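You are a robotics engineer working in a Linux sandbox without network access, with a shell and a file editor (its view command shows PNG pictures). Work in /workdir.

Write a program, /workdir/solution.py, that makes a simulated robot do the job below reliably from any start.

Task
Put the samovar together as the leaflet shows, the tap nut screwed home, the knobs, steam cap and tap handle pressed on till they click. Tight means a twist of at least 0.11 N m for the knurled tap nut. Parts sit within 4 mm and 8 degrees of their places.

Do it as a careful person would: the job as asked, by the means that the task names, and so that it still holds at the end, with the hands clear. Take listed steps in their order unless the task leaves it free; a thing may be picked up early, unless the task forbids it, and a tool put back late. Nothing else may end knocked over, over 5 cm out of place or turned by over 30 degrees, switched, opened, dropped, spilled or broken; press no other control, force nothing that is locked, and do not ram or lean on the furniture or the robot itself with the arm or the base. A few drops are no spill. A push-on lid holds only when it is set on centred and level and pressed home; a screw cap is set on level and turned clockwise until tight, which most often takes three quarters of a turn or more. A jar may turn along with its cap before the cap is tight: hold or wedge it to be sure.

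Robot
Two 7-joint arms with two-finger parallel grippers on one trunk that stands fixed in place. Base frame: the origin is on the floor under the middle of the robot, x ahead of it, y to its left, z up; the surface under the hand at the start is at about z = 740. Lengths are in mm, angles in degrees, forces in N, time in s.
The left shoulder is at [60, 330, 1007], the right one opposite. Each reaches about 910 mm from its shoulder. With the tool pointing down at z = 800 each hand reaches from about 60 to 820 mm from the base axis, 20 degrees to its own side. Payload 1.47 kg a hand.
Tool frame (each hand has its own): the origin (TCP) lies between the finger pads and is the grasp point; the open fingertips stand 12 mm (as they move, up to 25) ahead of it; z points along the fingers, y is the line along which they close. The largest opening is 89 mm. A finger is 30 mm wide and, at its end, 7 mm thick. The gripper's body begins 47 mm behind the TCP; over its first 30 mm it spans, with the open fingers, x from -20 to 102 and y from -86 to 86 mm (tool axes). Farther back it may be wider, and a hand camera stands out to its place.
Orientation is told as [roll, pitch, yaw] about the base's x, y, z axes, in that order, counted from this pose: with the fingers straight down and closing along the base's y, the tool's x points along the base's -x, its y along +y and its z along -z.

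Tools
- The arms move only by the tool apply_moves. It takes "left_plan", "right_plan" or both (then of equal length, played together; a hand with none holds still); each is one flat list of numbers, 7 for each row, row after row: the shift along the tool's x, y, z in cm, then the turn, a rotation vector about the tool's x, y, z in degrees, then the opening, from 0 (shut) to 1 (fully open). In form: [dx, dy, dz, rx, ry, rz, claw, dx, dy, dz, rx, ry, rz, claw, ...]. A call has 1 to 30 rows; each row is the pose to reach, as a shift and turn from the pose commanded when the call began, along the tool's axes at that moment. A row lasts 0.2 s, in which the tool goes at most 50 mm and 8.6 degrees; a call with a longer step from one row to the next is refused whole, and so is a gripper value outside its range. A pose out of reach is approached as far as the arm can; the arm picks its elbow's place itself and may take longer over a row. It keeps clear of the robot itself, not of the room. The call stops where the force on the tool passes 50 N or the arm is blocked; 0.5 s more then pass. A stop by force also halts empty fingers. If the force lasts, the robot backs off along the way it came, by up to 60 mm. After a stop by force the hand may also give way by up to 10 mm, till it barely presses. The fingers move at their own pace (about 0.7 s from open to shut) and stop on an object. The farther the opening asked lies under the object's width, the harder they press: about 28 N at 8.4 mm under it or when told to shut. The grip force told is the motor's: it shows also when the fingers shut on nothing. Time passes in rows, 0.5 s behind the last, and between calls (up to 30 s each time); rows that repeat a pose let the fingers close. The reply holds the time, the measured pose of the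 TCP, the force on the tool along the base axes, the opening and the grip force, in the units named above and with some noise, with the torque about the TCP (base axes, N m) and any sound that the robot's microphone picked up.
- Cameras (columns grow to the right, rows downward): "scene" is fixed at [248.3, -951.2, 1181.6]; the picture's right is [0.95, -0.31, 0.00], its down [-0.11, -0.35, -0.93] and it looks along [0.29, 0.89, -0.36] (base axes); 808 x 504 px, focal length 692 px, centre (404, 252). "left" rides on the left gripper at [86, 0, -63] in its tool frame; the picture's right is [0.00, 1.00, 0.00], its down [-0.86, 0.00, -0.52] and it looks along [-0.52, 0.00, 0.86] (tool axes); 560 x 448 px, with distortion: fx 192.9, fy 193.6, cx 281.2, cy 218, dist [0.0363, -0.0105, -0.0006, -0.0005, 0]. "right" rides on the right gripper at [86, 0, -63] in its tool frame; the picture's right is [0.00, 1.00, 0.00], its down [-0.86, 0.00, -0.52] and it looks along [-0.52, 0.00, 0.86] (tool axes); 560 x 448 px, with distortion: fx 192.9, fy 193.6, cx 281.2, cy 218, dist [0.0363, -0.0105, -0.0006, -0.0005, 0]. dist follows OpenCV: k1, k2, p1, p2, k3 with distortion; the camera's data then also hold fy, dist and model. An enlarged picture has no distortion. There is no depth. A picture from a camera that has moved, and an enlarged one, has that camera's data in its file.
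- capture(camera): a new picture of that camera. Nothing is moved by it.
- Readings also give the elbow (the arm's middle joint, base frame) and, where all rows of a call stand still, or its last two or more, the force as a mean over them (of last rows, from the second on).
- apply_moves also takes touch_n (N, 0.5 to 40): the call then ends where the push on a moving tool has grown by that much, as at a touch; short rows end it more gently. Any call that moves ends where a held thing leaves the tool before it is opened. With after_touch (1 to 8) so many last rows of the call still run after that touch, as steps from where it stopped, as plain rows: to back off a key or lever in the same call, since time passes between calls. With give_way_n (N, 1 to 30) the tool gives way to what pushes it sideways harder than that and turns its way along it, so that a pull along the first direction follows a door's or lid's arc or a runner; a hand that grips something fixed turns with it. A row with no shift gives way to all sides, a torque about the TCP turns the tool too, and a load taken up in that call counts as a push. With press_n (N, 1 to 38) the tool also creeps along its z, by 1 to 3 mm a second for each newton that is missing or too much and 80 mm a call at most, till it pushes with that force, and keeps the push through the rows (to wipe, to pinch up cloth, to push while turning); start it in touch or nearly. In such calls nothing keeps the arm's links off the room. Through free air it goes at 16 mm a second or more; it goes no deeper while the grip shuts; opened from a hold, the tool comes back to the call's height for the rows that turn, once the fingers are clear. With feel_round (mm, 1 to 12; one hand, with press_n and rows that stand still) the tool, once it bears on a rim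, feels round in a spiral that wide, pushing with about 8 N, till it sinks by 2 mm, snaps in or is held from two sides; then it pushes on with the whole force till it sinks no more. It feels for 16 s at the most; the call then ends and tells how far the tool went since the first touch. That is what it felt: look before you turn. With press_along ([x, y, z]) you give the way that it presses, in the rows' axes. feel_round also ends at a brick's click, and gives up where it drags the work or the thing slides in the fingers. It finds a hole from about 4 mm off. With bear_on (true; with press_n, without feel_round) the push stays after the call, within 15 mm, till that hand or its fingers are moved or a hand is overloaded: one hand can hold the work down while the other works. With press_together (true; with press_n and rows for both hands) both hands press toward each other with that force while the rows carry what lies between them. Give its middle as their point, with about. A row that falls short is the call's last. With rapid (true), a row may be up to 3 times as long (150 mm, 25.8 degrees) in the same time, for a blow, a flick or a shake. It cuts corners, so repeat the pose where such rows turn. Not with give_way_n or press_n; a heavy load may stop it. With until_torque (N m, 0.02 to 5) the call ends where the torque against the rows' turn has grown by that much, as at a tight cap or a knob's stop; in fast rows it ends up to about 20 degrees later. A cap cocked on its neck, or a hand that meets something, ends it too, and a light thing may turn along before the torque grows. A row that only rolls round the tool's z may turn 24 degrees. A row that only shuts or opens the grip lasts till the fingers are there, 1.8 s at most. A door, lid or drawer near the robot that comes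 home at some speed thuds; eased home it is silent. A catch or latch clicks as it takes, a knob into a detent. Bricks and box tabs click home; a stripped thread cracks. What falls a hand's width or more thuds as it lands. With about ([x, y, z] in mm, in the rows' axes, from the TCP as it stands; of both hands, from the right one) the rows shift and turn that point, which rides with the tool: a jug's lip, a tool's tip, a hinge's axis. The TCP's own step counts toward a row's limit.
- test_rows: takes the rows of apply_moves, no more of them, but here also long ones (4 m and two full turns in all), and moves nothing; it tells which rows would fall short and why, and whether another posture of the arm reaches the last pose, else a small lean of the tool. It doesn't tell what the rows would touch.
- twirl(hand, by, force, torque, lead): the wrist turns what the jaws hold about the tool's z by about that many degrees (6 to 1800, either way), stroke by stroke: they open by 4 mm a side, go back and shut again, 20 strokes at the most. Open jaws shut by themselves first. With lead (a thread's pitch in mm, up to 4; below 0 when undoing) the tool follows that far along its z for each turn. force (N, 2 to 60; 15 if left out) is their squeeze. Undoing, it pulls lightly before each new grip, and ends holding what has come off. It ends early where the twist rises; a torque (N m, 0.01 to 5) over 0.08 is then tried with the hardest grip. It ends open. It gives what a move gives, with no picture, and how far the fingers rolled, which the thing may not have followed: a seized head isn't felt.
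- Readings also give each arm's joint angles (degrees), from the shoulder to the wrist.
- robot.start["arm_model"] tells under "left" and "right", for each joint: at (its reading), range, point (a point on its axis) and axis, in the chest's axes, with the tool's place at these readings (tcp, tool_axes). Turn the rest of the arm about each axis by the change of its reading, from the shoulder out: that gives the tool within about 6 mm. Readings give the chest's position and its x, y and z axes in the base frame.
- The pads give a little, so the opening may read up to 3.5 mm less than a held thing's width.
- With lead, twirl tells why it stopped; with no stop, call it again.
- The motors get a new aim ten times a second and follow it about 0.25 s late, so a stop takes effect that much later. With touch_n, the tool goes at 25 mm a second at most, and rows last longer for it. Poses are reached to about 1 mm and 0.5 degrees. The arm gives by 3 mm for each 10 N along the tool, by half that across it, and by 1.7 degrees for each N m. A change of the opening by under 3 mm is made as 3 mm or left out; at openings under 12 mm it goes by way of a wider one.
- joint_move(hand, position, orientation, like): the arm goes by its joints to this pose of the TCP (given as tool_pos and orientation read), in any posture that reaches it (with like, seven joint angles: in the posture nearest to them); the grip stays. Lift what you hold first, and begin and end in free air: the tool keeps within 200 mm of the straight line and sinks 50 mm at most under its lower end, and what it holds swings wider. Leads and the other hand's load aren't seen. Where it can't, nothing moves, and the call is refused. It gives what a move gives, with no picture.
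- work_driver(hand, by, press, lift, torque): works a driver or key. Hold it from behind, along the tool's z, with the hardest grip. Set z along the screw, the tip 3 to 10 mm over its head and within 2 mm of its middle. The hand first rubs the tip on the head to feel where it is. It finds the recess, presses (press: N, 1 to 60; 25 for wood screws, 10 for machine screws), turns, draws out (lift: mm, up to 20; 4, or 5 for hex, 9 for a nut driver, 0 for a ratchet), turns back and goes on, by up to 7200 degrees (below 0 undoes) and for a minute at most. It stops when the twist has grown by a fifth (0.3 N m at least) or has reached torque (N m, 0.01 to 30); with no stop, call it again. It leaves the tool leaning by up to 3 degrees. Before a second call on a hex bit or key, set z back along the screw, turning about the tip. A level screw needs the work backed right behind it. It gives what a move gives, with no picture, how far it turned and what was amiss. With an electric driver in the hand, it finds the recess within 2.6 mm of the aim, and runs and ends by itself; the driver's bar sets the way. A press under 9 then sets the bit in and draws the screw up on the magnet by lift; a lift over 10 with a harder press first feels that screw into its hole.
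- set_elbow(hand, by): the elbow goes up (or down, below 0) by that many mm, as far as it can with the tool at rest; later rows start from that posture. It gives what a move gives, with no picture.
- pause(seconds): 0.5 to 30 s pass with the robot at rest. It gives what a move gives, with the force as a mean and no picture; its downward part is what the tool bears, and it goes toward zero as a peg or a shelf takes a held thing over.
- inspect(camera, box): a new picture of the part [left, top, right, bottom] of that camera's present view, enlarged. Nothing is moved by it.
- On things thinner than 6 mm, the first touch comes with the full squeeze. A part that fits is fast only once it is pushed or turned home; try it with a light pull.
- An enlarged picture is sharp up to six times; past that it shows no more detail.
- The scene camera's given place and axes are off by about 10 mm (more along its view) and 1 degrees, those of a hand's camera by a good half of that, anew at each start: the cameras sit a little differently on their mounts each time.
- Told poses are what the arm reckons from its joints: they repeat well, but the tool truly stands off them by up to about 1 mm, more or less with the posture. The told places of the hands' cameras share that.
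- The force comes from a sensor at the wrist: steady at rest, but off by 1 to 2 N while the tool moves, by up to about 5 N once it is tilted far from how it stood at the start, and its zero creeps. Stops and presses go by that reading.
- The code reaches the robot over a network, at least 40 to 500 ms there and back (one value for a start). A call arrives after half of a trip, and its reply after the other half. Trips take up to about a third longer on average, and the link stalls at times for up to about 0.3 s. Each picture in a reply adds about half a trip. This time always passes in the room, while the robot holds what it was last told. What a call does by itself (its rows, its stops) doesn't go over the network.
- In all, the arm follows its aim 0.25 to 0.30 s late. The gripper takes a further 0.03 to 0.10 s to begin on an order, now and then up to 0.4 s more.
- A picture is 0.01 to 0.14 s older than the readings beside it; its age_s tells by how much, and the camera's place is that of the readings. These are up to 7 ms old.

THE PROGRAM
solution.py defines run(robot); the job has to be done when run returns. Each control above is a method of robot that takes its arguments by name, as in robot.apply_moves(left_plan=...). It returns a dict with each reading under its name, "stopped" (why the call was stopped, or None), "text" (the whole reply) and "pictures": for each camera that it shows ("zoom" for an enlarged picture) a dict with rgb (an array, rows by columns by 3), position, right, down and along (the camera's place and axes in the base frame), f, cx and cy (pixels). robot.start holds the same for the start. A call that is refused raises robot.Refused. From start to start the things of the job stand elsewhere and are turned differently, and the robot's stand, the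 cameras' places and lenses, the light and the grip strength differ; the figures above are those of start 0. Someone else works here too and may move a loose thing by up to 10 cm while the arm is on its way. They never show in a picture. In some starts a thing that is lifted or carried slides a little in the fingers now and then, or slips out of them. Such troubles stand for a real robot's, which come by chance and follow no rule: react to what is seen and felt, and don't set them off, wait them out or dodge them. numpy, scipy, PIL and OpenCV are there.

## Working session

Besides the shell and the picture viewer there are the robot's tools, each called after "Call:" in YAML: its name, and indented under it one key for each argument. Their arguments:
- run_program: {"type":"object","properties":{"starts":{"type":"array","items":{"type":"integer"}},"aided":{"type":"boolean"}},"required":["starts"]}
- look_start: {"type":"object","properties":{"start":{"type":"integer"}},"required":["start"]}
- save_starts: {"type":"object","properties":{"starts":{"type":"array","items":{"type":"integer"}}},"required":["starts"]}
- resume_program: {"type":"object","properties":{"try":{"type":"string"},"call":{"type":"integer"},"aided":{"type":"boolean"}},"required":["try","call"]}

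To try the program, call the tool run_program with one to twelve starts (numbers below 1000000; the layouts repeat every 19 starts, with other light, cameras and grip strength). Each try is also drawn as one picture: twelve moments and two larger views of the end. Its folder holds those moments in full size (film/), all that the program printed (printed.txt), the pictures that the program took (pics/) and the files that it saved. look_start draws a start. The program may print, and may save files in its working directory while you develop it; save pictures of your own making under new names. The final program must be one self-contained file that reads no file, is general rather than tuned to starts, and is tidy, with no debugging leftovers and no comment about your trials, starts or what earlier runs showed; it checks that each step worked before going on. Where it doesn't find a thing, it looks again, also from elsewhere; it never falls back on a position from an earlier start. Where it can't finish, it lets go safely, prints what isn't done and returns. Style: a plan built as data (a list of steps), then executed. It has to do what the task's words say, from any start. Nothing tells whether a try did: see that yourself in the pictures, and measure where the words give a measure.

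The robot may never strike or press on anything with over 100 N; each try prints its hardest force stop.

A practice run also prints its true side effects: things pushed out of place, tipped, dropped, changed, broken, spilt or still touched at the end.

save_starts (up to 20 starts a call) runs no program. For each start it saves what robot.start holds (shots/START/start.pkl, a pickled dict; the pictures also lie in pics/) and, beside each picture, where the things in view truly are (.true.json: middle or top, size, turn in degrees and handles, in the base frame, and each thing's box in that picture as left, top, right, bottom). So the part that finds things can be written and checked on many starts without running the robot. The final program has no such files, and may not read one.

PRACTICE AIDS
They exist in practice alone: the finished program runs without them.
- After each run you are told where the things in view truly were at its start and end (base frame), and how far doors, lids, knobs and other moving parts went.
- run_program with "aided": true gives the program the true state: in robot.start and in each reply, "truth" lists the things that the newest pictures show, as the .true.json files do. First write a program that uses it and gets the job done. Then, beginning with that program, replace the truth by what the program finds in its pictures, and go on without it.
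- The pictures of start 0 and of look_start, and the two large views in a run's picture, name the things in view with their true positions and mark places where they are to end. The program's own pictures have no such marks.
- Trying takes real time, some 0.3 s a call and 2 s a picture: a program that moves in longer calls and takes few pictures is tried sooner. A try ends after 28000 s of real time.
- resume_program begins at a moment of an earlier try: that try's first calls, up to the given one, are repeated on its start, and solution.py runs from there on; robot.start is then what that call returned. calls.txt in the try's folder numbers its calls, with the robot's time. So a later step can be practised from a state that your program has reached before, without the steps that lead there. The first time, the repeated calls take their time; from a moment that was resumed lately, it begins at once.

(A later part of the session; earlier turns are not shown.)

```bash
cd /workdir && cat src/h_grasp.py src/b_parts.py src/f_plan.py
```

```text
# ---------------------------------------------------------------- choosing a grasp

LARGEST_TURN = 95.0
EASY, AWKWARD = 5.5, 8.0

# Choices, each led by its cost: how far the tool leans; how much wider the fingers open, how much higher they grip.
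LEANS = ((0, 0), (2, 10), (3.6, 18), (5, 25), (6.4, 32))
TURNING_LEANS = ((0, 35), (0, 60), (0.5, 33), (0.5, 62), (0.5, 38), (0.5, 57), (1, 45), (1, 20))
SQUEEZES = ((0, 20, 0), (1.2, 10, 0), (2.5, 14, 3), (4.5, 9, 3), (7, 5, 0), (9, 5, 3))


@dataclass
class Transfer:
    """A way to take a thing from a source to a goal.  grasp is the tool's pose in the thing's frame."""
    cost: float
    hand: Hand
    thing: Thing
    grasp: np.ndarray
    width: float
    opening: float
    source: np.ndarray
    goal: np.ndarray


class Surroundings:
    """What stands round a place, and what it costs a hand to come straight down there."""

    def __init__(self, bench, thing, place, above=-np.inf):
        cloud = bench.cloud(thing)
        self.cloud = cloud[(np.linalg.norm(cloud[:, :2] - place[:2], axis=1) < 380) & (cloud[:, 2] > above)]
        self.floor, self.costs = bench.floor(place), {}

    def cost(self, hand, tool, opening, hover=20.0):
        key = hand, opening, tuple(np.rint(tool[:3].ravel() * 50))
        if key not in self.costs:
            strain = max(hand.strain(tool), hand.strain(shifted(tool, hover * EZ)))
            self.costs[key] = strain if strain == np.inf else strain + self.crowding(hand, tool, opening)
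        return self.costs[key]

    def crowding(self, hand, tool, opening):
        wrist = local(tool, hand.wrist(tool))
        boxes = np.vstack([hand_boxes(opening), [[wrist - 50, wrist + 50]]])
        if tool[2, 2] < -0.45 and lowest(tool, boxes) > self.floor - 0.5:
            for margin, penalty in ((12.0, 0), (6.0, 0.7), (3.0, 2), (1.0, 5)):
                if needed_lift(tool, boxes, self.cloud, margin, 0.0) <= 0:
                    return penalty + angle_between(tool[:3, 2], -EZ) / 30 + 12 * abs(tool[2, 1])
        return np.inf


def lets_shut(tool, opening, width, cloud):
    """Whether none of the points lies where the pads pass as they shut."""
    x, y, z = np.abs(local(tool, cloud) - (tip_ahead(width) - 19) * EZ).T
    return not np.any((x < 16) & (y > width / 2 + 1.5) & (y < opening / 2 + 2) & (z < 19.5))


def standing_grasps(thing, lean):
    """The ways to take an upright thing with the tool leaning so much: cost, grasp and width."""
    hold = HOLDS[thing.name]
    for pitch, azimuth in product(sorted({-lean, lean}), range(0, 360, 180 if hold.symmetry == 180 else ROUND)):
        rotation = turn(EZ, azimuth) @ turn(EY, pitch) @ FINGERS_DOWN
        rim = np.sign(pitch) * min(8.0, lean / 3) * (hold.high - hold.low < 13)
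        tips = (hold.low + (14 - abs(rim)) * np.sin(np.radians(lean))) * EZ + rim * rotation[:, 0]
        yield 0.0, pose(tips - tip_ahead(hold.width) * rotation[:, 2], rotation), hold.width


def lying_grasps(thing, lean, goal, drop):
    """The ways to take a lying thing, as deep between the pads as the floor allows, here and at the goal.

    The goal is `drop` above the floor.  If it is high up, it is a seat, and the less exact ways cost more.
    """
    hold, (across, deep) = HOLDS[thing.name], (grid(14, 0.5) + [0, 14, 0]).T[:2]
    ways = [way for way in hold.lying or [(0, (hold.low + hold.high) / 2, 0, hold.width, 0)] if lean <= 18 or not way[0]]
    for (cost, along, beside, width, yaw), pitch, flip in product(ways, sorted({-lean, lean}), (0, 180)):
        level = thing.frame[:3, :3].T @ turn(EZ, heading(thing.frame[:3, 2]))
        rotation = level @ turn(EZ, yaw + flip) @ turn(EY, pitch) @ FINGERS_DOWN
        tips = along * EZ + np.c_[across, deep] @ rotation.T[[0, 2]]
        depth = np.minimum(np.minimum(15 - np.abs(across), deep), 7) - (np.abs(across) + deep) / 100
        depth[across * np.sign(beside) < abs(beside)] = 0
        for up, room in ((thing.frame[2, :3], 0.0), (goal[2, :3], drop if drop < 60 else 0.0)):
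            depth[tips @ up - 15.5 * abs(up @ rotation[:, 0]) < (thing.shape.cloud @ up).min() + 0.6 - room] = 0
        grasp = pose(tips[depth.argmax()] - tip_ahead(width) * rotation[:, 2], rotation)
        if depth.max() > 1.5 and lets_shut(grasp, FULL_OPENING, width + 1, thing.shape.cloud):
            yield cost * (1.0 if drop < 60 else 2.2) + 3 * max(0.0, 2.5 - depth.max()), grasp, width


def best_put(there, hand, grasp, width, goals, wrist, hover):
    """The cheapest of the goals for a hand with that grasp, and its cost."""
    costs = [there.cost(hand, goal @ grasp, min(width + 10, FULL_OPENING), hover) for goal in goals]
    costs = [cost if cost == np.inf else cost + abs(hand.wrist_angle(goal @ grasp) - wrist) / 150
             for cost, goal in zip(costs, goals)]
    return min(costs), goals[int(np.argmin(costs))]


def round_goal(bench, thing, goal):
    return Surroundings(bench, thing, thing.at(goal).centre, thing.at(goal).cloud[:, 2].min() + 4)


def plan_transfer(bench, thing, goals, hover=20.0, limit=np.inf):
    """The cheapest way to take the thing from where it is to one of the goals; None if all cost over the limit."""
    if HOLDS[thing.name].symmetry == ROUND and thing.lean > 20:
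        thing.frame = thing.frame @ pose(rotation=turn(EZ, heading(thing.frame[2, :3]) - 90))
    goals = goals()
    here, there = Surroundings(bench, thing, thing.centre), round_goal(bench, thing, goals[0])
    upright, best = thing.lean < 45, None
    turning = not upright and abs(thing.at(goals[0]).lean - thing.lean) > 30
    leans = TURNING_LEANS if turning else LEANS
    drop = max(0.0, thing.at(goals[0]).cloud[:, 2].min() - there.floor)
    grasps = {lean: list(standing_grasps(thing, lean) if upright else lying_grasps(thing, lean, goals[0], drop))
              for _, lean in leans}
    for (squeeze, spare, higher), (slant, lean), hand in product(SQUEEZES, leans, bench.hands):
        for rank, grasp, width in () if turning and higher else grasps[lean]:
            rank += squeeze + slant + 0.5 * (hand in bench.parked)
            if rank < limit:
                grasp, opening = shifted(grasp, higher * thing.frame[2, :3]), min(width + spare, FULL_OPENING)
                cost = rank + here.cost(hand, thing.frame @ grasp, opening)
                if cost < limit and lets_shut(thing.frame @ grasp, opening, width, here.cloud):
                    wrist = hand.wrist_angle(thing.frame @ grasp)
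                    put, goal = best_put(there, hand, grasp, width, goals, wrist, hover)
                    cost += put + abs(wrist - hand.wrist_angle(hand.tool)) / 300
                    if cost < limit:
                        best, limit = Transfer(cost, hand, thing, grasp, width, opening, thing.frame, goal), cost
    return best


def lies_wrong(thing, seat):
    return abs(thing.lean - thing.at(seat).lean) > 45


def plan_advance(bench, thing, seat, hover, spots=4, limit=np.inf):
    """The transfer to the seat or, for a thing that lies, the one that stands it up on the tray; or None."""
    if not lies_wrong(thing, seat):
        return plan_transfer(bench, thing, lambda: seatings(thing, seat), hover, limit)
    best, frame, drop = None, thing.frame, np.clip(26 - thing.shape.height, 0, 10) * EZ
    tips_any_way = thing.lean > 170 and HOLDS[thing.name].symmetry == ROUND
    for spot, source in product([bench.under(thing), *bench.free_spots(thing, thing.centre)[:spots]],
                                restings(thing, bench.under(thing), 2.0)[::3] if tips_any_way else [frame]):
        thing.frame = source
        best = plan_transfer(bench, thing, lambda: restings(thing, spot + drop, LARGEST_TURN),
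                             limit=best.cost if best else limit) or best
    thing.frame = frame
    return best


def plan_detour(bench, thing, seat, hover, direct):
    """A move to a free spot from which the thing is got on more easily; else the direct transfer."""
    best, worst_leg = direct, direct.cost - 2.5 if direct else np.inf
    alike = HOLDS[thing.name].symmetry == ROUND and not 20 < thing.lean < 170
    for spot in bench.free_spots(thing, (2 * thing.centre + seat[:3, 3]) / 3)[:14]:
        for turns in [slice(None)] if alike else [slice(k, k + 1) for k in range(0, 360 // ROUND, 2)]:
            first = worst_leg > EASY and plan_transfer(bench, thing, lambda: restings(thing, spot)[turns], limit=worst_leg)
            if first:
                frame, thing.frame = thing.frame, first.goal
                second = plan_advance(bench, thing, seat, hover, spots=0, limit=worst_leg)
                thing.frame = frame
                if second:
                    best, worst_leg = first, max(first.cost, second.cost) - 0.5
    return best


def plan_clearing(bench, thing):
    """A move that takes a close neighbour away from the thing, or None."""
    def gap(other):
        return np.linalg.norm((other.cloud - thing.centre)[:, :2], axis=1).min() - other.shape.height / 2

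    for other in sorted(bench.known(thing, bench.fittings), key=gap):
        for spot in bench.free_spots(other, other.centre) if gap(other) < 80 and not other.seated else ():
            if np.linalg.norm(spot - thing.centre) > 180:
                transfer = plan_transfer(bench, other, lambda: restings(other, spot))
                if transfer:
                    return transfer
    return None


def like(thing, frame):
    """The frame; for a round thing, spun about its axis to be as like the thing's own as can be."""
    if HOLDS[thing.name].symmetry != ROUND:
        return frame
    return pose(frame[:3, 3], swing(thing.frame[:3, 2], frame[:3, 2]) @ thing.frame[:3, :3])


def seatings(thing, seat):
    """All poses in which the thing fills that seat."""
    flips = [pose()] + [pose(thing.shape.height * EZ, turn(EX, 180))] * (thing.name == "grip")
    return [seat @ flip @ pose(rotation=turn(EZ, angle))
            for flip in flips for angle in range(0, 360, HOLDS[thing.name].symmetry)]


def restings(thing, spot, raised=0.0):
    """Poses of the thing on a spot, turned all round, with its axis raised by up to that many degrees."""
    axis = unit(np.cross(thing.frame[:3, 2], EZ)) if thing.lean < 179 else thing.frame[:3, 0]
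    tipped = thing.at(turned(thing.frame, thing.centre, turn(axis, min(raised, thing.lean))))
    frame = shifted(tipped.frame, spot - np.r_[tipped.centre[:2], tipped.cloud[:, 2].min()])
    return [turned(frame, spot, turn(EZ, yaw)) for yaw in range(0, 360, ROUND)]


def plan_work(bench, thing, height, opening, sweep=0):
    """A hand, and its pose with the fingertips at that height on a seated part, free to turn clockwise."""
    tips = carry(thing.frame, height * EZ)
    there, best = Surroundings(bench, thing, tips, tips[2]), (np.inf, None, None)
    for (rank, lean), hand, side in product(LEANS, bench.hands, (-1, 1)):
        for azimuth in range(0, 360, 10) if rank < best[0] else ():
            slant = turn(EY, side * lean) @ FINGERS_DOWN
            grasp = pose(6 * np.sin(np.radians(lean)) * EZ - tip_ahead(opening) * slant[:, 2], slant)
            tools = [pose(tips, bench.body.frame[:3, :3] @ turn(EZ, azimuth - angle)) @ grasp
                     for angle in range(0, sweep + 1, 10)]
            cost = (rank + np.mean([there.cost(hand, tool, opening) for tool in tools]) + 2 * (hand in bench.parked)
                    + abs(hand.wrist_angle(tools[0]) - hand.wrist_angle(hand.tool)) / (300 + 10 * sweep))
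            if cost < best[0]:
                best = cost, hand, tools[0]
    if best[1] is None:
        raise Trouble(f"no hand can work on the {thing.name}")
    return best[1:]


# ---------------------------------------------------------------- the parts

BRASS, COPPER, BLACK, PALE = range(4)

# Places on the body, whose tap points along its -y, and on the lid, whose vent does too.
RING_AT = np.array([0.0, -143.0, 0.0])
TAP_AT = np.array([0.0, -118.3, 0.0])
FORK_X, FORK_Y, FORK_Z = 104.5, 27.0, 130.0
PIN_X, VENT_Y, BOSS_Z = 52.0, -50.0, 13.0


def chain(points, radius, colour):
    return [rod(a, b, radius, colour) for a, b in zip(points, points[1:])]


def fork(side, y):
    return [rod((side * 68, y, 124.2), (side * 112, y, 124.2), 2.8, BRASS),
            *[rod((side * x, y, 127), (side * x, y, 137), 1.9, BRASS) for x in (FORK_X - 5.8, FORK_X + 5.8)]]


def stud(at, boss, radius, top):
    return Lathe([(0, 9), (boss, 9), (boss, BOSS_Z), (radius, BOSS_Z), (radius, top - 0.8),
                  (radius - 0.8, top), (0, top)], BRASS, at)


SHAPES = {
    "body": Shape(
        Lathe([(0, 5), (46, 5), (46, 11), (27, 21), (27, 36.4), (44.9, 44.7), (60.5, 60.9), (68.1, 74.9),
               (71.7, 93.8), (71.6, 111), (70.5, 126), (66.2, 150), (63, 150), (68.5, 110), (66, 80),
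               (57, 62), (47, 52), (26, 52), (26, 59), (24, 59), (22, 55), (22, 52), (0, 52)],
              BRASS, crease=40.0),
        Lathe([(0, 43.5), (4.4, 43.5), (5.4, 57.6), (10, 62), (10, 88), (8, 88), (7, 87), (7, 66), (0, 66)],
              BRASS, TAP_AT),
        Lathe([(22.8, 4), (25.2, 4), (25.2, 7.2), (23, 7.2)], BRASS, RING_AT),
        rod((0, -66, 73.5), (0, -110, 73.5), 6, BRASS),
        *[rod((0, y, 0), (0, y, 4), radius, BRASS, drawn=False) for y, radius in ((0, 70), (-80, 55), (-141, 44))],
        *[lathe for side, y in product((-1, 1), (-FORK_Y, FORK_Y)) for lathe in fork(side, y)]),
    "drip bowl": Shape(Lathe([(0, 0), (21.5, 0), (22, 5), (27.9, 13.7), (29, 27), (27, 27), (26.3, 14.7),
                              (20, 5), (0, 5)], COPPER, crease=35.0)),
    "tap cone": Shape(Lathe([(0, 0), (5, 0), (6.5, 1.5), (6.5, 22), (5, 22), (5, 45), (4, 46), (0, 46)], PALE)),
    "tap nut": Shape(Lathe([(10.5, 0), (13.5, 0), (13.5, 12), (5.5, 12), (5.5, 9), (10.5, 9)], BRASS)),
    "tap handle": Shape(Lathe([(0, 11), (5.2, 11), (5.2, 0), (8.5, 0), (8.5, 16), (0, 16)], BRASS),
                        torus((0, 0, 27), EY, 12.9, 2.85, BRASS)),
    "grip": Shape(Lathe([(0, 9), (6.6, 9), (8.9, 13), (8.9, 49), (6.6, 53), (0, 53)], COPPER, crease=50.0),
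                  rod((0, 0, 0), (0, 0, 9), 2.7, PALE), rod((0, 0, 53), (0, 0, 62), 2.7, PALE)),
    "fire tube": Shape(Lathe([(18.5, 0), (21, 0), (21, 140), (18.5, 140)], COPPER)),
    "basket": Shape(Lathe([(0, 0), (17.5, 0), (17.5, 35), (15.5, 35), (15.5, 3), (3, 3), (3, 62), (6.4, 64),
                           (6.4, 74), (4.4, 76), (0, 76)], BLACK)),
    "lid": Shape(Lathe([(22, 0), (62, 0), (62, 5), (68, 5), (68, 8.7), (26, 16), (26, 30), (22, 30)], BRASS),
                 stud((-PIN_X, 0, 0), 7, 2.8, 22), stud((PIN_X, 0, 0), 7, 2.8, 22),
                 stud((0, VENT_Y, 0), 8.5, 5.2, 20)),
    "steam cap": Shape(Lathe([(0, 9), (5.4, 9), (5.4, 0), (8.5, 0), (8.5, 10), (5, 14), (0, 14)], COPPER)),
    "knob": Shape(Lathe([(0, 11), (3, 11), (3, 0), (7, 0), (7, 5.5), (10, 11), (10, 18), (6, 22), (0, 22)], BLACK)),
    "crown": Shape(Lathe([(22, 0), (25, 0), (25, 17.5), (36, 28), (36, 39.5), (38, 42), (35.5, 42), (33, 32),
                          (22, 32), (22, 17), (17, 14), (17, 10), (22, 10)], BRASS)),
    "teapot": Shape(
        Lathe([(0, 0), (30, 0), (30, 6), (40, 15.8), (43.7, 28), (42.2, 39.4), (35.4, 51.9), (27, 59),
               (27, 70), (23.5, 70), (23.5, 58), (40, 28), (0, 4)], PALE, crease=50.0),
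        *chain([(40, 0, 21), (56, 0, 32), (62, 0, 50), (70, 0, 61)], 5.0, PALE),
        *chain([(-34, 0, 51), (-57, 0, 53), (-68, 0, 40), (-62, 0, 23), (-38, 0, 14)], 4.3, PALE)),
    "strainer": Shape(Lathe([(0, 0), (19.2, 0), (22.5, 36), (26.5, 36), (26.5, 45), (22, 45), (20.4, 44), (18, 3),
                             (0, 3)], PALE, crease=40.0)),
    "teapot lid": Shape(Lathe([(0, 0), (19.3, 0), (19.3, 6), (26, 6), (26, 8.7), (5, 15.2), (8.3, 22),
                               (8.2, 26.3), (4.5, 30), (0, 30)], PALE, crease=60.0)),
}

# The tray of the small parts has a round nest and two pairs of rails.
FITTINGS_AT = (-95.0, -25.0, TRAY_FLOOR)
FITTINGS = Shape(Lathe([(7, 0), (12, 0), (12, 8), (7, 8)], PALE),
                 *[rod((-14, y, 2), (14, y, 2), 1.6, PALE) for y in (57.5, 72.5, 112.5, 127.5)])


# ---------------------------------------------------------------- the plan

ROUND = 15


@dataclass(frozen=True)
class Hold:
    """How a kind of part is gripped: across `width`, between the heights `low` and `high` on it.

    It looks the same after a turn by `symmetry`, and leans by `lies` when it rests on its tray.
    `lying` lists the ways to take it then, each as a cost, the pads' place along its axis, their least
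    shift aside from it, the width between them and their turn from the axis.
    """
    width: float
    low: float
    high: float
    symmetry: int = ROUND
    lies: float = 0.0
    lying: tuple = ()


HOLDS = {
    "drip bowl": Hold(58, 18, 27, lying=((0, 16, 0, 57, 0),)),
    "tap cone": Hold(10, 26, 46),
    "tap nut": Hold(27, 1.5, 12),
    "tap handle": Hold(5.7, 20, 34, symmetry=180, lies=103,
                       lying=((0, 27, 0, 31.5, 0), (2, 19, 0, 31.5, 0), (2, 35, 0, 31.5, 0), (3, -5, 0, 17, 0))),
    "grip": Hold(18, 31, 31, lies=90,
                 lying=((0, 31, 0, 18, 0), (2, 19, 0, 18, 0), (2, 43, 0, 18, 0),
                        *[(3, 31, beside, 62, 90) for beside in (-2, 2, -11, 11)])),
    "fire tube": Hold(42, 115, 140),
    "basket": Hold(12.8, 63.5, 74, lying=((0, 69, 0, 12.8, 0), (0, 28, 0, 35, 0))),
    "lid": Hold(52, 17, 30, symmetry=360),
    "steam cap": Hold(17, 1.5, 10, lying=((0, 7, 0, 17, 0), (0, 3, 0, 17, 0))),
    "knob": Hold(20, 5, 20, lying=((0, 15, 0, 20, 0), (0, 12, 0, 20, 0))),
    "crown": Hold(76, 20, 42, lying=((0, 31, 0, 74.5, 0), (0, 6, 0, 50, 0))),
    "teapot": Hold(54, 59, 70, symmetry=360),
    "strainer": Hold(53, 37, 45, lying=((0, 41, 0, 53, 0), (0, 18, 0, 42.5, 0))),
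    "teapot lid": Hold(16.5, 15.5, 29, lying=((0, 7, 0, 52, 0),)),
}


@dataclass(frozen=True, eq=False)
class Step:
    """One part put in its place.

    seat is the part's place in the frame of the thing that it goes `on`.  The part comes down from
    `hover` mm above its seat, after a level move from `slide` if something hangs over the seat.
    A part that hides its seat is held `aside` for the look.  It comes to rest `loose` mm above its
    seat, and has gone in once it is within `slack` mm of that.  `then` names the work that follows.
    """
    part: str
    on: str
    seat: np.ndarray
    hover: float
    then: tuple = ()
    loose: float = 0.0
    slide: tuple = (0, 0, 0)
    aside: float = 0.0
    slack: float = 3.0


ALONG_Y = turn(EX, -90)
PLAN = [
    Step("drip bowl", "body", pose(RING_AT + 5.8 * EZ), 7.5, slide=(0, -24, 0), slack=4),
    Step("tap cone", "body", pose(TAP_AT + 66 * EZ), 34),
    Step("tap nut", "tap cone", pose(14 * EZ), 47, then=("screw",), loose=6, slack=2),
    Step("tap handle", "tap cone", pose(35 * EZ), 25, then=("click",), loose=1.5),
    Step("grip", "body", pose((-FORK_X, -31, FORK_Z), ALONG_Y), 22, slack=5),
    Step("grip", "body", pose((FORK_X, -31, FORK_Z), ALONG_Y), 22, slack=5),
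    Step("fire tube", "body", pose(52 * EZ), 20),
    Step("basket", "fire tube", pose(78 * EZ), 76),
    Step("lid", "body", pose(144 * EZ), 70, aside=95),
    Step("steam cap", "lid", pose((0, VENT_Y, BOSS_Z)), 21, then=("click",), loose=1),
    Step("knob", "lid", pose((-PIN_X, 0, BOSS_Z)), 21, then=("click",), loose=1),
    Step("knob", "lid", pose((PIN_X, 0, BOSS_Z)), 21, then=("click", "straighten"), loose=1),
    Step("crown", "fire tube", pose(128 * EZ), 40),
    Step("teapot", "crown", pose(32 * EZ), 20, aside=70),
    Step("strainer", "teapot", pose(34 * EZ), 50),
    Step("teapot lid", "strainer", pose(38 * EZ), 26),
]
```

```bash
cd /workdir && cat src/e_hand.py; cat dev/f.sh dev/g.sh; cat dev/droptest.py; cat build.py
```

```text
# ---------------------------------------------------------------- the hands

FINGERS_DOWN = np.diag([-1.0, 1.0, -1.0])
ROW_MM, ROW_DEGREES, MOST_ROWS = 42.0, 8.2, 26
WRIST_BACK, WRIST_OFFSET, WRIST_LIMIT = 247.0, 76.0, 165.0
ARM_SPAN, ARMS_APART = (165.0, 636.0), 185.0
ELBOW_UP = [0, -35, 0, 120, 0, 90, 0]


class Trouble(Exception):
    """Something did not go as planned."""


class Hand:
    def __init__(self, robot, side):
        self.robot, self.side = robot, side
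        self.sign = 1 if side == "left" else -1
        self.reply = robot.start
        self.shoulder, self.other_shoulder = (
            np.add(robot.start["chest position"], robot.start["arm_model"][arm]["point"][0])
            for arm in ("left", "right")[::self.sign])
        self.lens = robot.start["pictures"][side]
        self.mount = Mount(inverse(self.tool) @ told_camera(self.lens), np.ones(3))
        self.opening = FULL_OPENING
        self.held = self.hold = self.gap = self.source = None
        self.clicks = 0
        self.cramped, self.shunned = False, []

    def reading(self, name):
        return np.array(self.reply[f"{self.side}_{name}"], float)

    @property
    def tool(self):
        roll, pitch, yaw = self.reading("orientation")
        return pose(self.reading("tool_pos"), turn(EZ, yaw) @ turn(EY, pitch) @ turn(EX, roll) @ FINGERS_DOWN)

    @property
    def width(self):
        return float(self.reading("gripper_width"))

    @property
    def force(self):
        return self.reading("contact_force")

    @property
    def caught(self):
        """Whether more pulls on the hand than any part weighs."""
        return np.linalg.norm(self.force) > 8.5

    def twist(self, point):
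        """The torque on the tool about the upright through that point."""
        return (self.reading("wrist_torque") + np.cross(self.tool[:3, 3] - point, self.force) / 1000)[2]

    def outward(self, tool):
        away = tool[:3, 3] - self.shoulder
        return unit(away - tool[:3, 2] * (away @ tool[:3, 2]))

    def wrist_angle(self, tool):
        """About where the last joint stands at that pose, counted about the tool's z."""
        return -heading(self.outward(tool) @ tool[:3, :3])

    def wrist(self, tool):
        return tool[:3, 3] - WRIST_BACK * tool[:3, 2] - WRIST_OFFSET * self.outward(tool)

    def strain(self, tool):
        """0 for a pose that the arm takes with ease, rising to infinity out of its reach."""
        arm, angle = self.wrist(tool) - self.shoulder, abs(self.wrist_angle(tool))
        span = np.linalg.norm(arm)
        apart = np.linalg.norm((carry(tool, -WRIST_BACK * EZ) - self.other_shoulder)[:2])
        room = min(min(span, 2 * np.linalg.norm(arm[:2])) - ARM_SPAN[0], 2 * (apart - ARMS_APART))
        if room < 0 or span > ARM_SPAN[1] or angle > WRIST_LIMIT:
            return np.inf
        straight = 40 - angle_between(tool[:3, 2], tool[:3, 3] - self.shoulder)
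        missed = sum(np.abs(np.delete(difference(tool, aim), 2)).max() < 35 for aim in self.shunned)
        return (max(0, span - ARM_SPAN[1] + 25) / 10 + max(0, 55 - room) / 10
                + max(0, angle - 135) / 20 + max(0, straight) / 3 + 10 * missed)

    def least_height(self, tool):
        """How high the tool has to pass that place, for the wrist to keep away from the shoulder."""
        arm = self.wrist(tool) - self.shoulder
        square = (ARM_SPAN[0] + 35) ** 2 - arm[:2] @ arm[:2]
        return tool[2, 3] - arm[2] + np.sqrt(square) if square > 0 else TABLE_Z

    def note(self, reply):
        self.reply = reply
        self.clicks += any(line.startswith("heard") and ("snap" in line or "click" in line)
                           for line in reply["text"].splitlines())
        if self.held:
            self.held.frame = self.tool @ self.hold
            if self.width < min(self.gap / 2, 5.0):
                lost, self.held = self.held, None
                lost.astray = True
                raise Trouble(f"the {lost.name} slipped out of the fingers")
        return reply["stopped"]

    def rows(self, tools):
        back = inverse(self.tool)
        return [float(value) for tool in tools for value in (
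            *(back @ tool)[:3, 3] / 10, *rotvec((back @ tool)[:3, :3]), self.opening / FULL_OPENING)]

    def play(self, tools, **options):
        return self.note(self.robot.apply_moves(**{f"{self.side}_plan": self.rows(tools)}, **options))

    def move(self, *waypoints, rest=2, pace=1.0, **options):
        """Go through the waypoints in straight lines; tells why the move was stopped, if it was."""
        tools, last = [], self.tool
        for waypoint in waypoints:
            step = difference(waypoint, last)
            count = int(max(np.linalg.norm(step[:3]) / ROW_MM, np.linalg.norm(step[3:]) / ROW_DEGREES) / pace) + 1
            tools += [nudged(last, step * (k + 1) / count) for k in range(count)]
            last = waypoint
        while tools:
            turned = [np.linalg.norm(difference(tool, self.tool)[3:]) > 165 for tool in tools[:MOST_ROWS]]
            count = turned.index(True) if any(turned) else len(turned)
            batch, tools = tools[:count], tools[count:]
            stopped = self.play(batch + batch[-1:] * (0 if tools else rest), **options)
            if stopped:
                return stopped
            if tools:
                tools.insert(0, batch[-1])
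        return None

    def go(self, *waypoints, near=3.0, **options):
        """A move through free air, which has to end that near to its aim."""
        for way in (waypoints, waypoints[-1:]):
            stopped = self.move(*way, **options)
            if stopped:
                self.shunned.append(waypoints[-1])
                raise Trouble(f"the {self.side} hand was {stopped}")
            if np.abs(difference(self.tool, way[-1])).max() < near:
                return
        self.cramped = True
        self.shunned.append(waypoints[-1])
        raise Trouble(f"the {self.side} hand fell short of its aim")

    @property
    def wound_up(self):
        return self.cramped or abs(self.reading("joint angles")[0]) > 120

    def unwind(self):
        """Lift the hand high, and take the arm to an easy posture by its joints."""
        rest, self.cramped = self.shoulder + [290, self.sign * 130, 110], False
        self.rise(rest[2] - self.tool[2, 3])
        if self.tool[2, 3] > rest[2] - 50:
            self.note(self.robot.joint_move(hand=self.side, position=rest.tolist(), like=ELBOW_UP,
                                            orientation=[0, 0, heading(self.shoulder - rest)]))

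    def creep(self, height, force):
        """Go slowly up, or down if the height is negative, till the hand or its load meets that force."""
        return self.move(shifted(self.tool, height * EZ), touch_n=force, pace=0.1, rest=0)

    def rise(self, height):
        self.move(shifted(self.tool, height * EZ), pace=0.4, rest=1)

    def open_to(self, opening):
        self.opening = float(np.clip(opening, 0, FULL_OPENING))
        self.play([self.tool])

    def way_to(self, goal):
        """Poses from here to the goal, with the wrist turning the way that its range allows."""
        start = self.tool
        joint = -self.sign * self.reading("joint angles")[6]
        now = joint + wrapped(self.wrist_angle(start) - joint)
        lean = rotvec(swing(start[:3, 2], goal[:3, 2]))
        roll = heading(goal[:3, 0] @ turn(lean, 1.0) @ start[:3, :3])
        roll += 360 * round((self.wrist_angle(goal) - now - roll) / 360)
        shift = goal[:3, 3] - start[:3, 3]
        count = int(max(np.linalg.norm(shift[:2]) / 30, np.hypot(roll, np.linalg.norm(lean)) / (ROW_DEGREES - 0.2))) + 1
        return [pose(start[:3, 3] + s * shift, turn(lean, s) @ start[:3, :3] @ turn(EZ, s * roll))
                for s in np.linspace(0, 1, count + 1)]

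    def picture(self, box):
        return self.robot.inspect(camera=self.side, box=[int(round(v)) for v in box])["pictures"]["zoom"]

    def look_round(self):
        """The camera's whole view ahead of the fingers, twice enlarged."""
        boxes = [(x, y, x + 288, y + 230) for x, y in product((0, 272), (0, 120))]
        return View(stitched([self.picture(box) for box in boxes]), self.mount, self.width)

    def look_at(self, points, margin=8.0):
        """An enlarged view that holds the points."""
        seen = local(self.tool @ self.mount.told @ self.mount.error, points)
        seen[:, 2] = np.maximum(seen[:, 2], 30)
        size = np.array(self.lens["rgb"].shape[1::-1])
        pixels = np.clip([self.lens["cx"], self.lens["cy"]] + self.lens["f"] * seen[:, :2] / seen[:, 2:], 0, size)
        extent = np.ptp(pixels, axis=0) + 2 * margin * self.lens["f"] / seen[:, 2].mean()
        half = size / 2 * np.clip((extent / size).max(), 1 / 6, 1)
        middle = np.clip((pixels.min(0) + pixels.max(0)) / 2, half, size - half)
        return View(self.picture([*(middle - half), *(middle + half)]), self.mount, self.width)

    def viewpoint(self, point, distance, wrist, pitch=10.0, aside=0.0):
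        """The pose from which the camera looks down on a point, with the wrist about at that angle."""
        rotation = turn(EZ, heading(point - self.shoulder) + 180 - wrist) @ turn(EY, pitch) @ FINGERS_DOWN
        eye = point - rotation @ (distance * unit(np.array([-0.35, 0, 1])) + aside * EY)
        best, inward = pose(eye - rotation @ self.mount.told[:3, 3], rotation), unit((self.shoulder - point) * [1, 1, 0])
        pull = min(range(-200, 400, 20), key=lambda pull: self.strain(shifted(best, pull * inward)) + abs(pull) / 25)
        return shifted(best, pull * inward)


f () 
{ 
    W=175 ./lg $1 $2 $3 | sed -E 's/ j7 [-0-9.]+//; s/\{.press_n[^}]*\}/FEEL/; s/ w [0-9.]+ [0-9.]+//; s/see ([a-z_]+) ([a-z ]+) ([0-9.]+) \[[^]]*\]/\1 \3/'
}
g(){ awk -v a=$2 -v b=$3 '{n=substr($1,2)+0} n>=a&&n<=b' runs/$1/log.txt | grep -E "${4:-plan|!!|see |search|==}" | sed -E 's/ [0-9]+s r[0-9]+//; s/array//; s/moved \[[^]]*\]//; s/ +/ /g; s/see //' | cut -c1-160; }

_bring,_straighten=Assembly.bring,Assembly.straighten
def main(robot):
    rng=np.random.default_rng(int(abs(sum(robot.start['left_tool_pos']))*10))
    todo=set(rng.choice(['drip bowl','tap cone','tap nut','fire tube','basket','steam cap','knob','crown','strainer','teapot lid'],4,replace=False).tolist()); print('test drops:',sorted(todo))
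    def bring(self,step,hand,goal):
        if step.part not in todo: return _bring(self,step,hand,goal)
        todo.discard(step.part); b,t=self.bench,hand.held; best=(np.inf,None)
        for spot in b.free_spots(t,(t.centre+b.body.centre)/2)[:3]:
            for a in (60,-60,45,-45):
                gs=restings(t.at(turned(t.frame,t.centre,turn(hand.tool[:3,1],a))),spot+90*EZ)
                c,g=best_put(round_goal(b,t,gs[0]),hand,inverse(hand.hold),hand.width,gs,hand.wrist_angle(hand.tool),20.)
                if c+3*(abs(a)<50)<best[0]: best=(c+3*(abs(a)<50),g)
        b.travel(hand,best[1]@inverse(hand.hold)); hand.held=None; t.astray=True; hand.open_to(89)
        raise Trouble(f"the {t.name} slipped (test)")
    def straighten(self,step,thing):
        if 'twisted' not in todo:
            todo.add('twisted'); self.seat_of=lambda s:Assembly.seat_of(self,s)@pose(rotation=turn(EZ,7))
            try: _straighten(self,step,thing)
            finally: del self.seat_of
        _straighten(self,step,thing)
    Assembly.bring,Assembly.straighten=bring,straighten
    _run(robot)
# build.py [clean] | [main.py [run_dir call]]
import sys,glob,pickle,base64,re
s=''.join(open(f).read() for f in sorted(glob.glob('/workdir/src/*.py'))); a=sys.argv[1:]
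if a!=['clean']:
    s+=open('/workdir/dev/debug.py').read()
    if len(a)>1:
        st=pickle.load(open(f'/workdir/runs/{a[1]}/rec.pkl','rb'))[0]
        for p in st['pictures'].values(): p['rgb']=p['rgb'].shape
        s+='STATE=%r,%r\n'%(base64.b64encode(open(f'/workdir/runs/{a[1]}/state{a[2]}.pkl','rb').read()),base64.b64encode(pickle.dumps(st)))
    if a: s+=open(a[0]).read()
compile(s,'solution.py','exec'); open('/workdir/solution.py','w').write(s)
```

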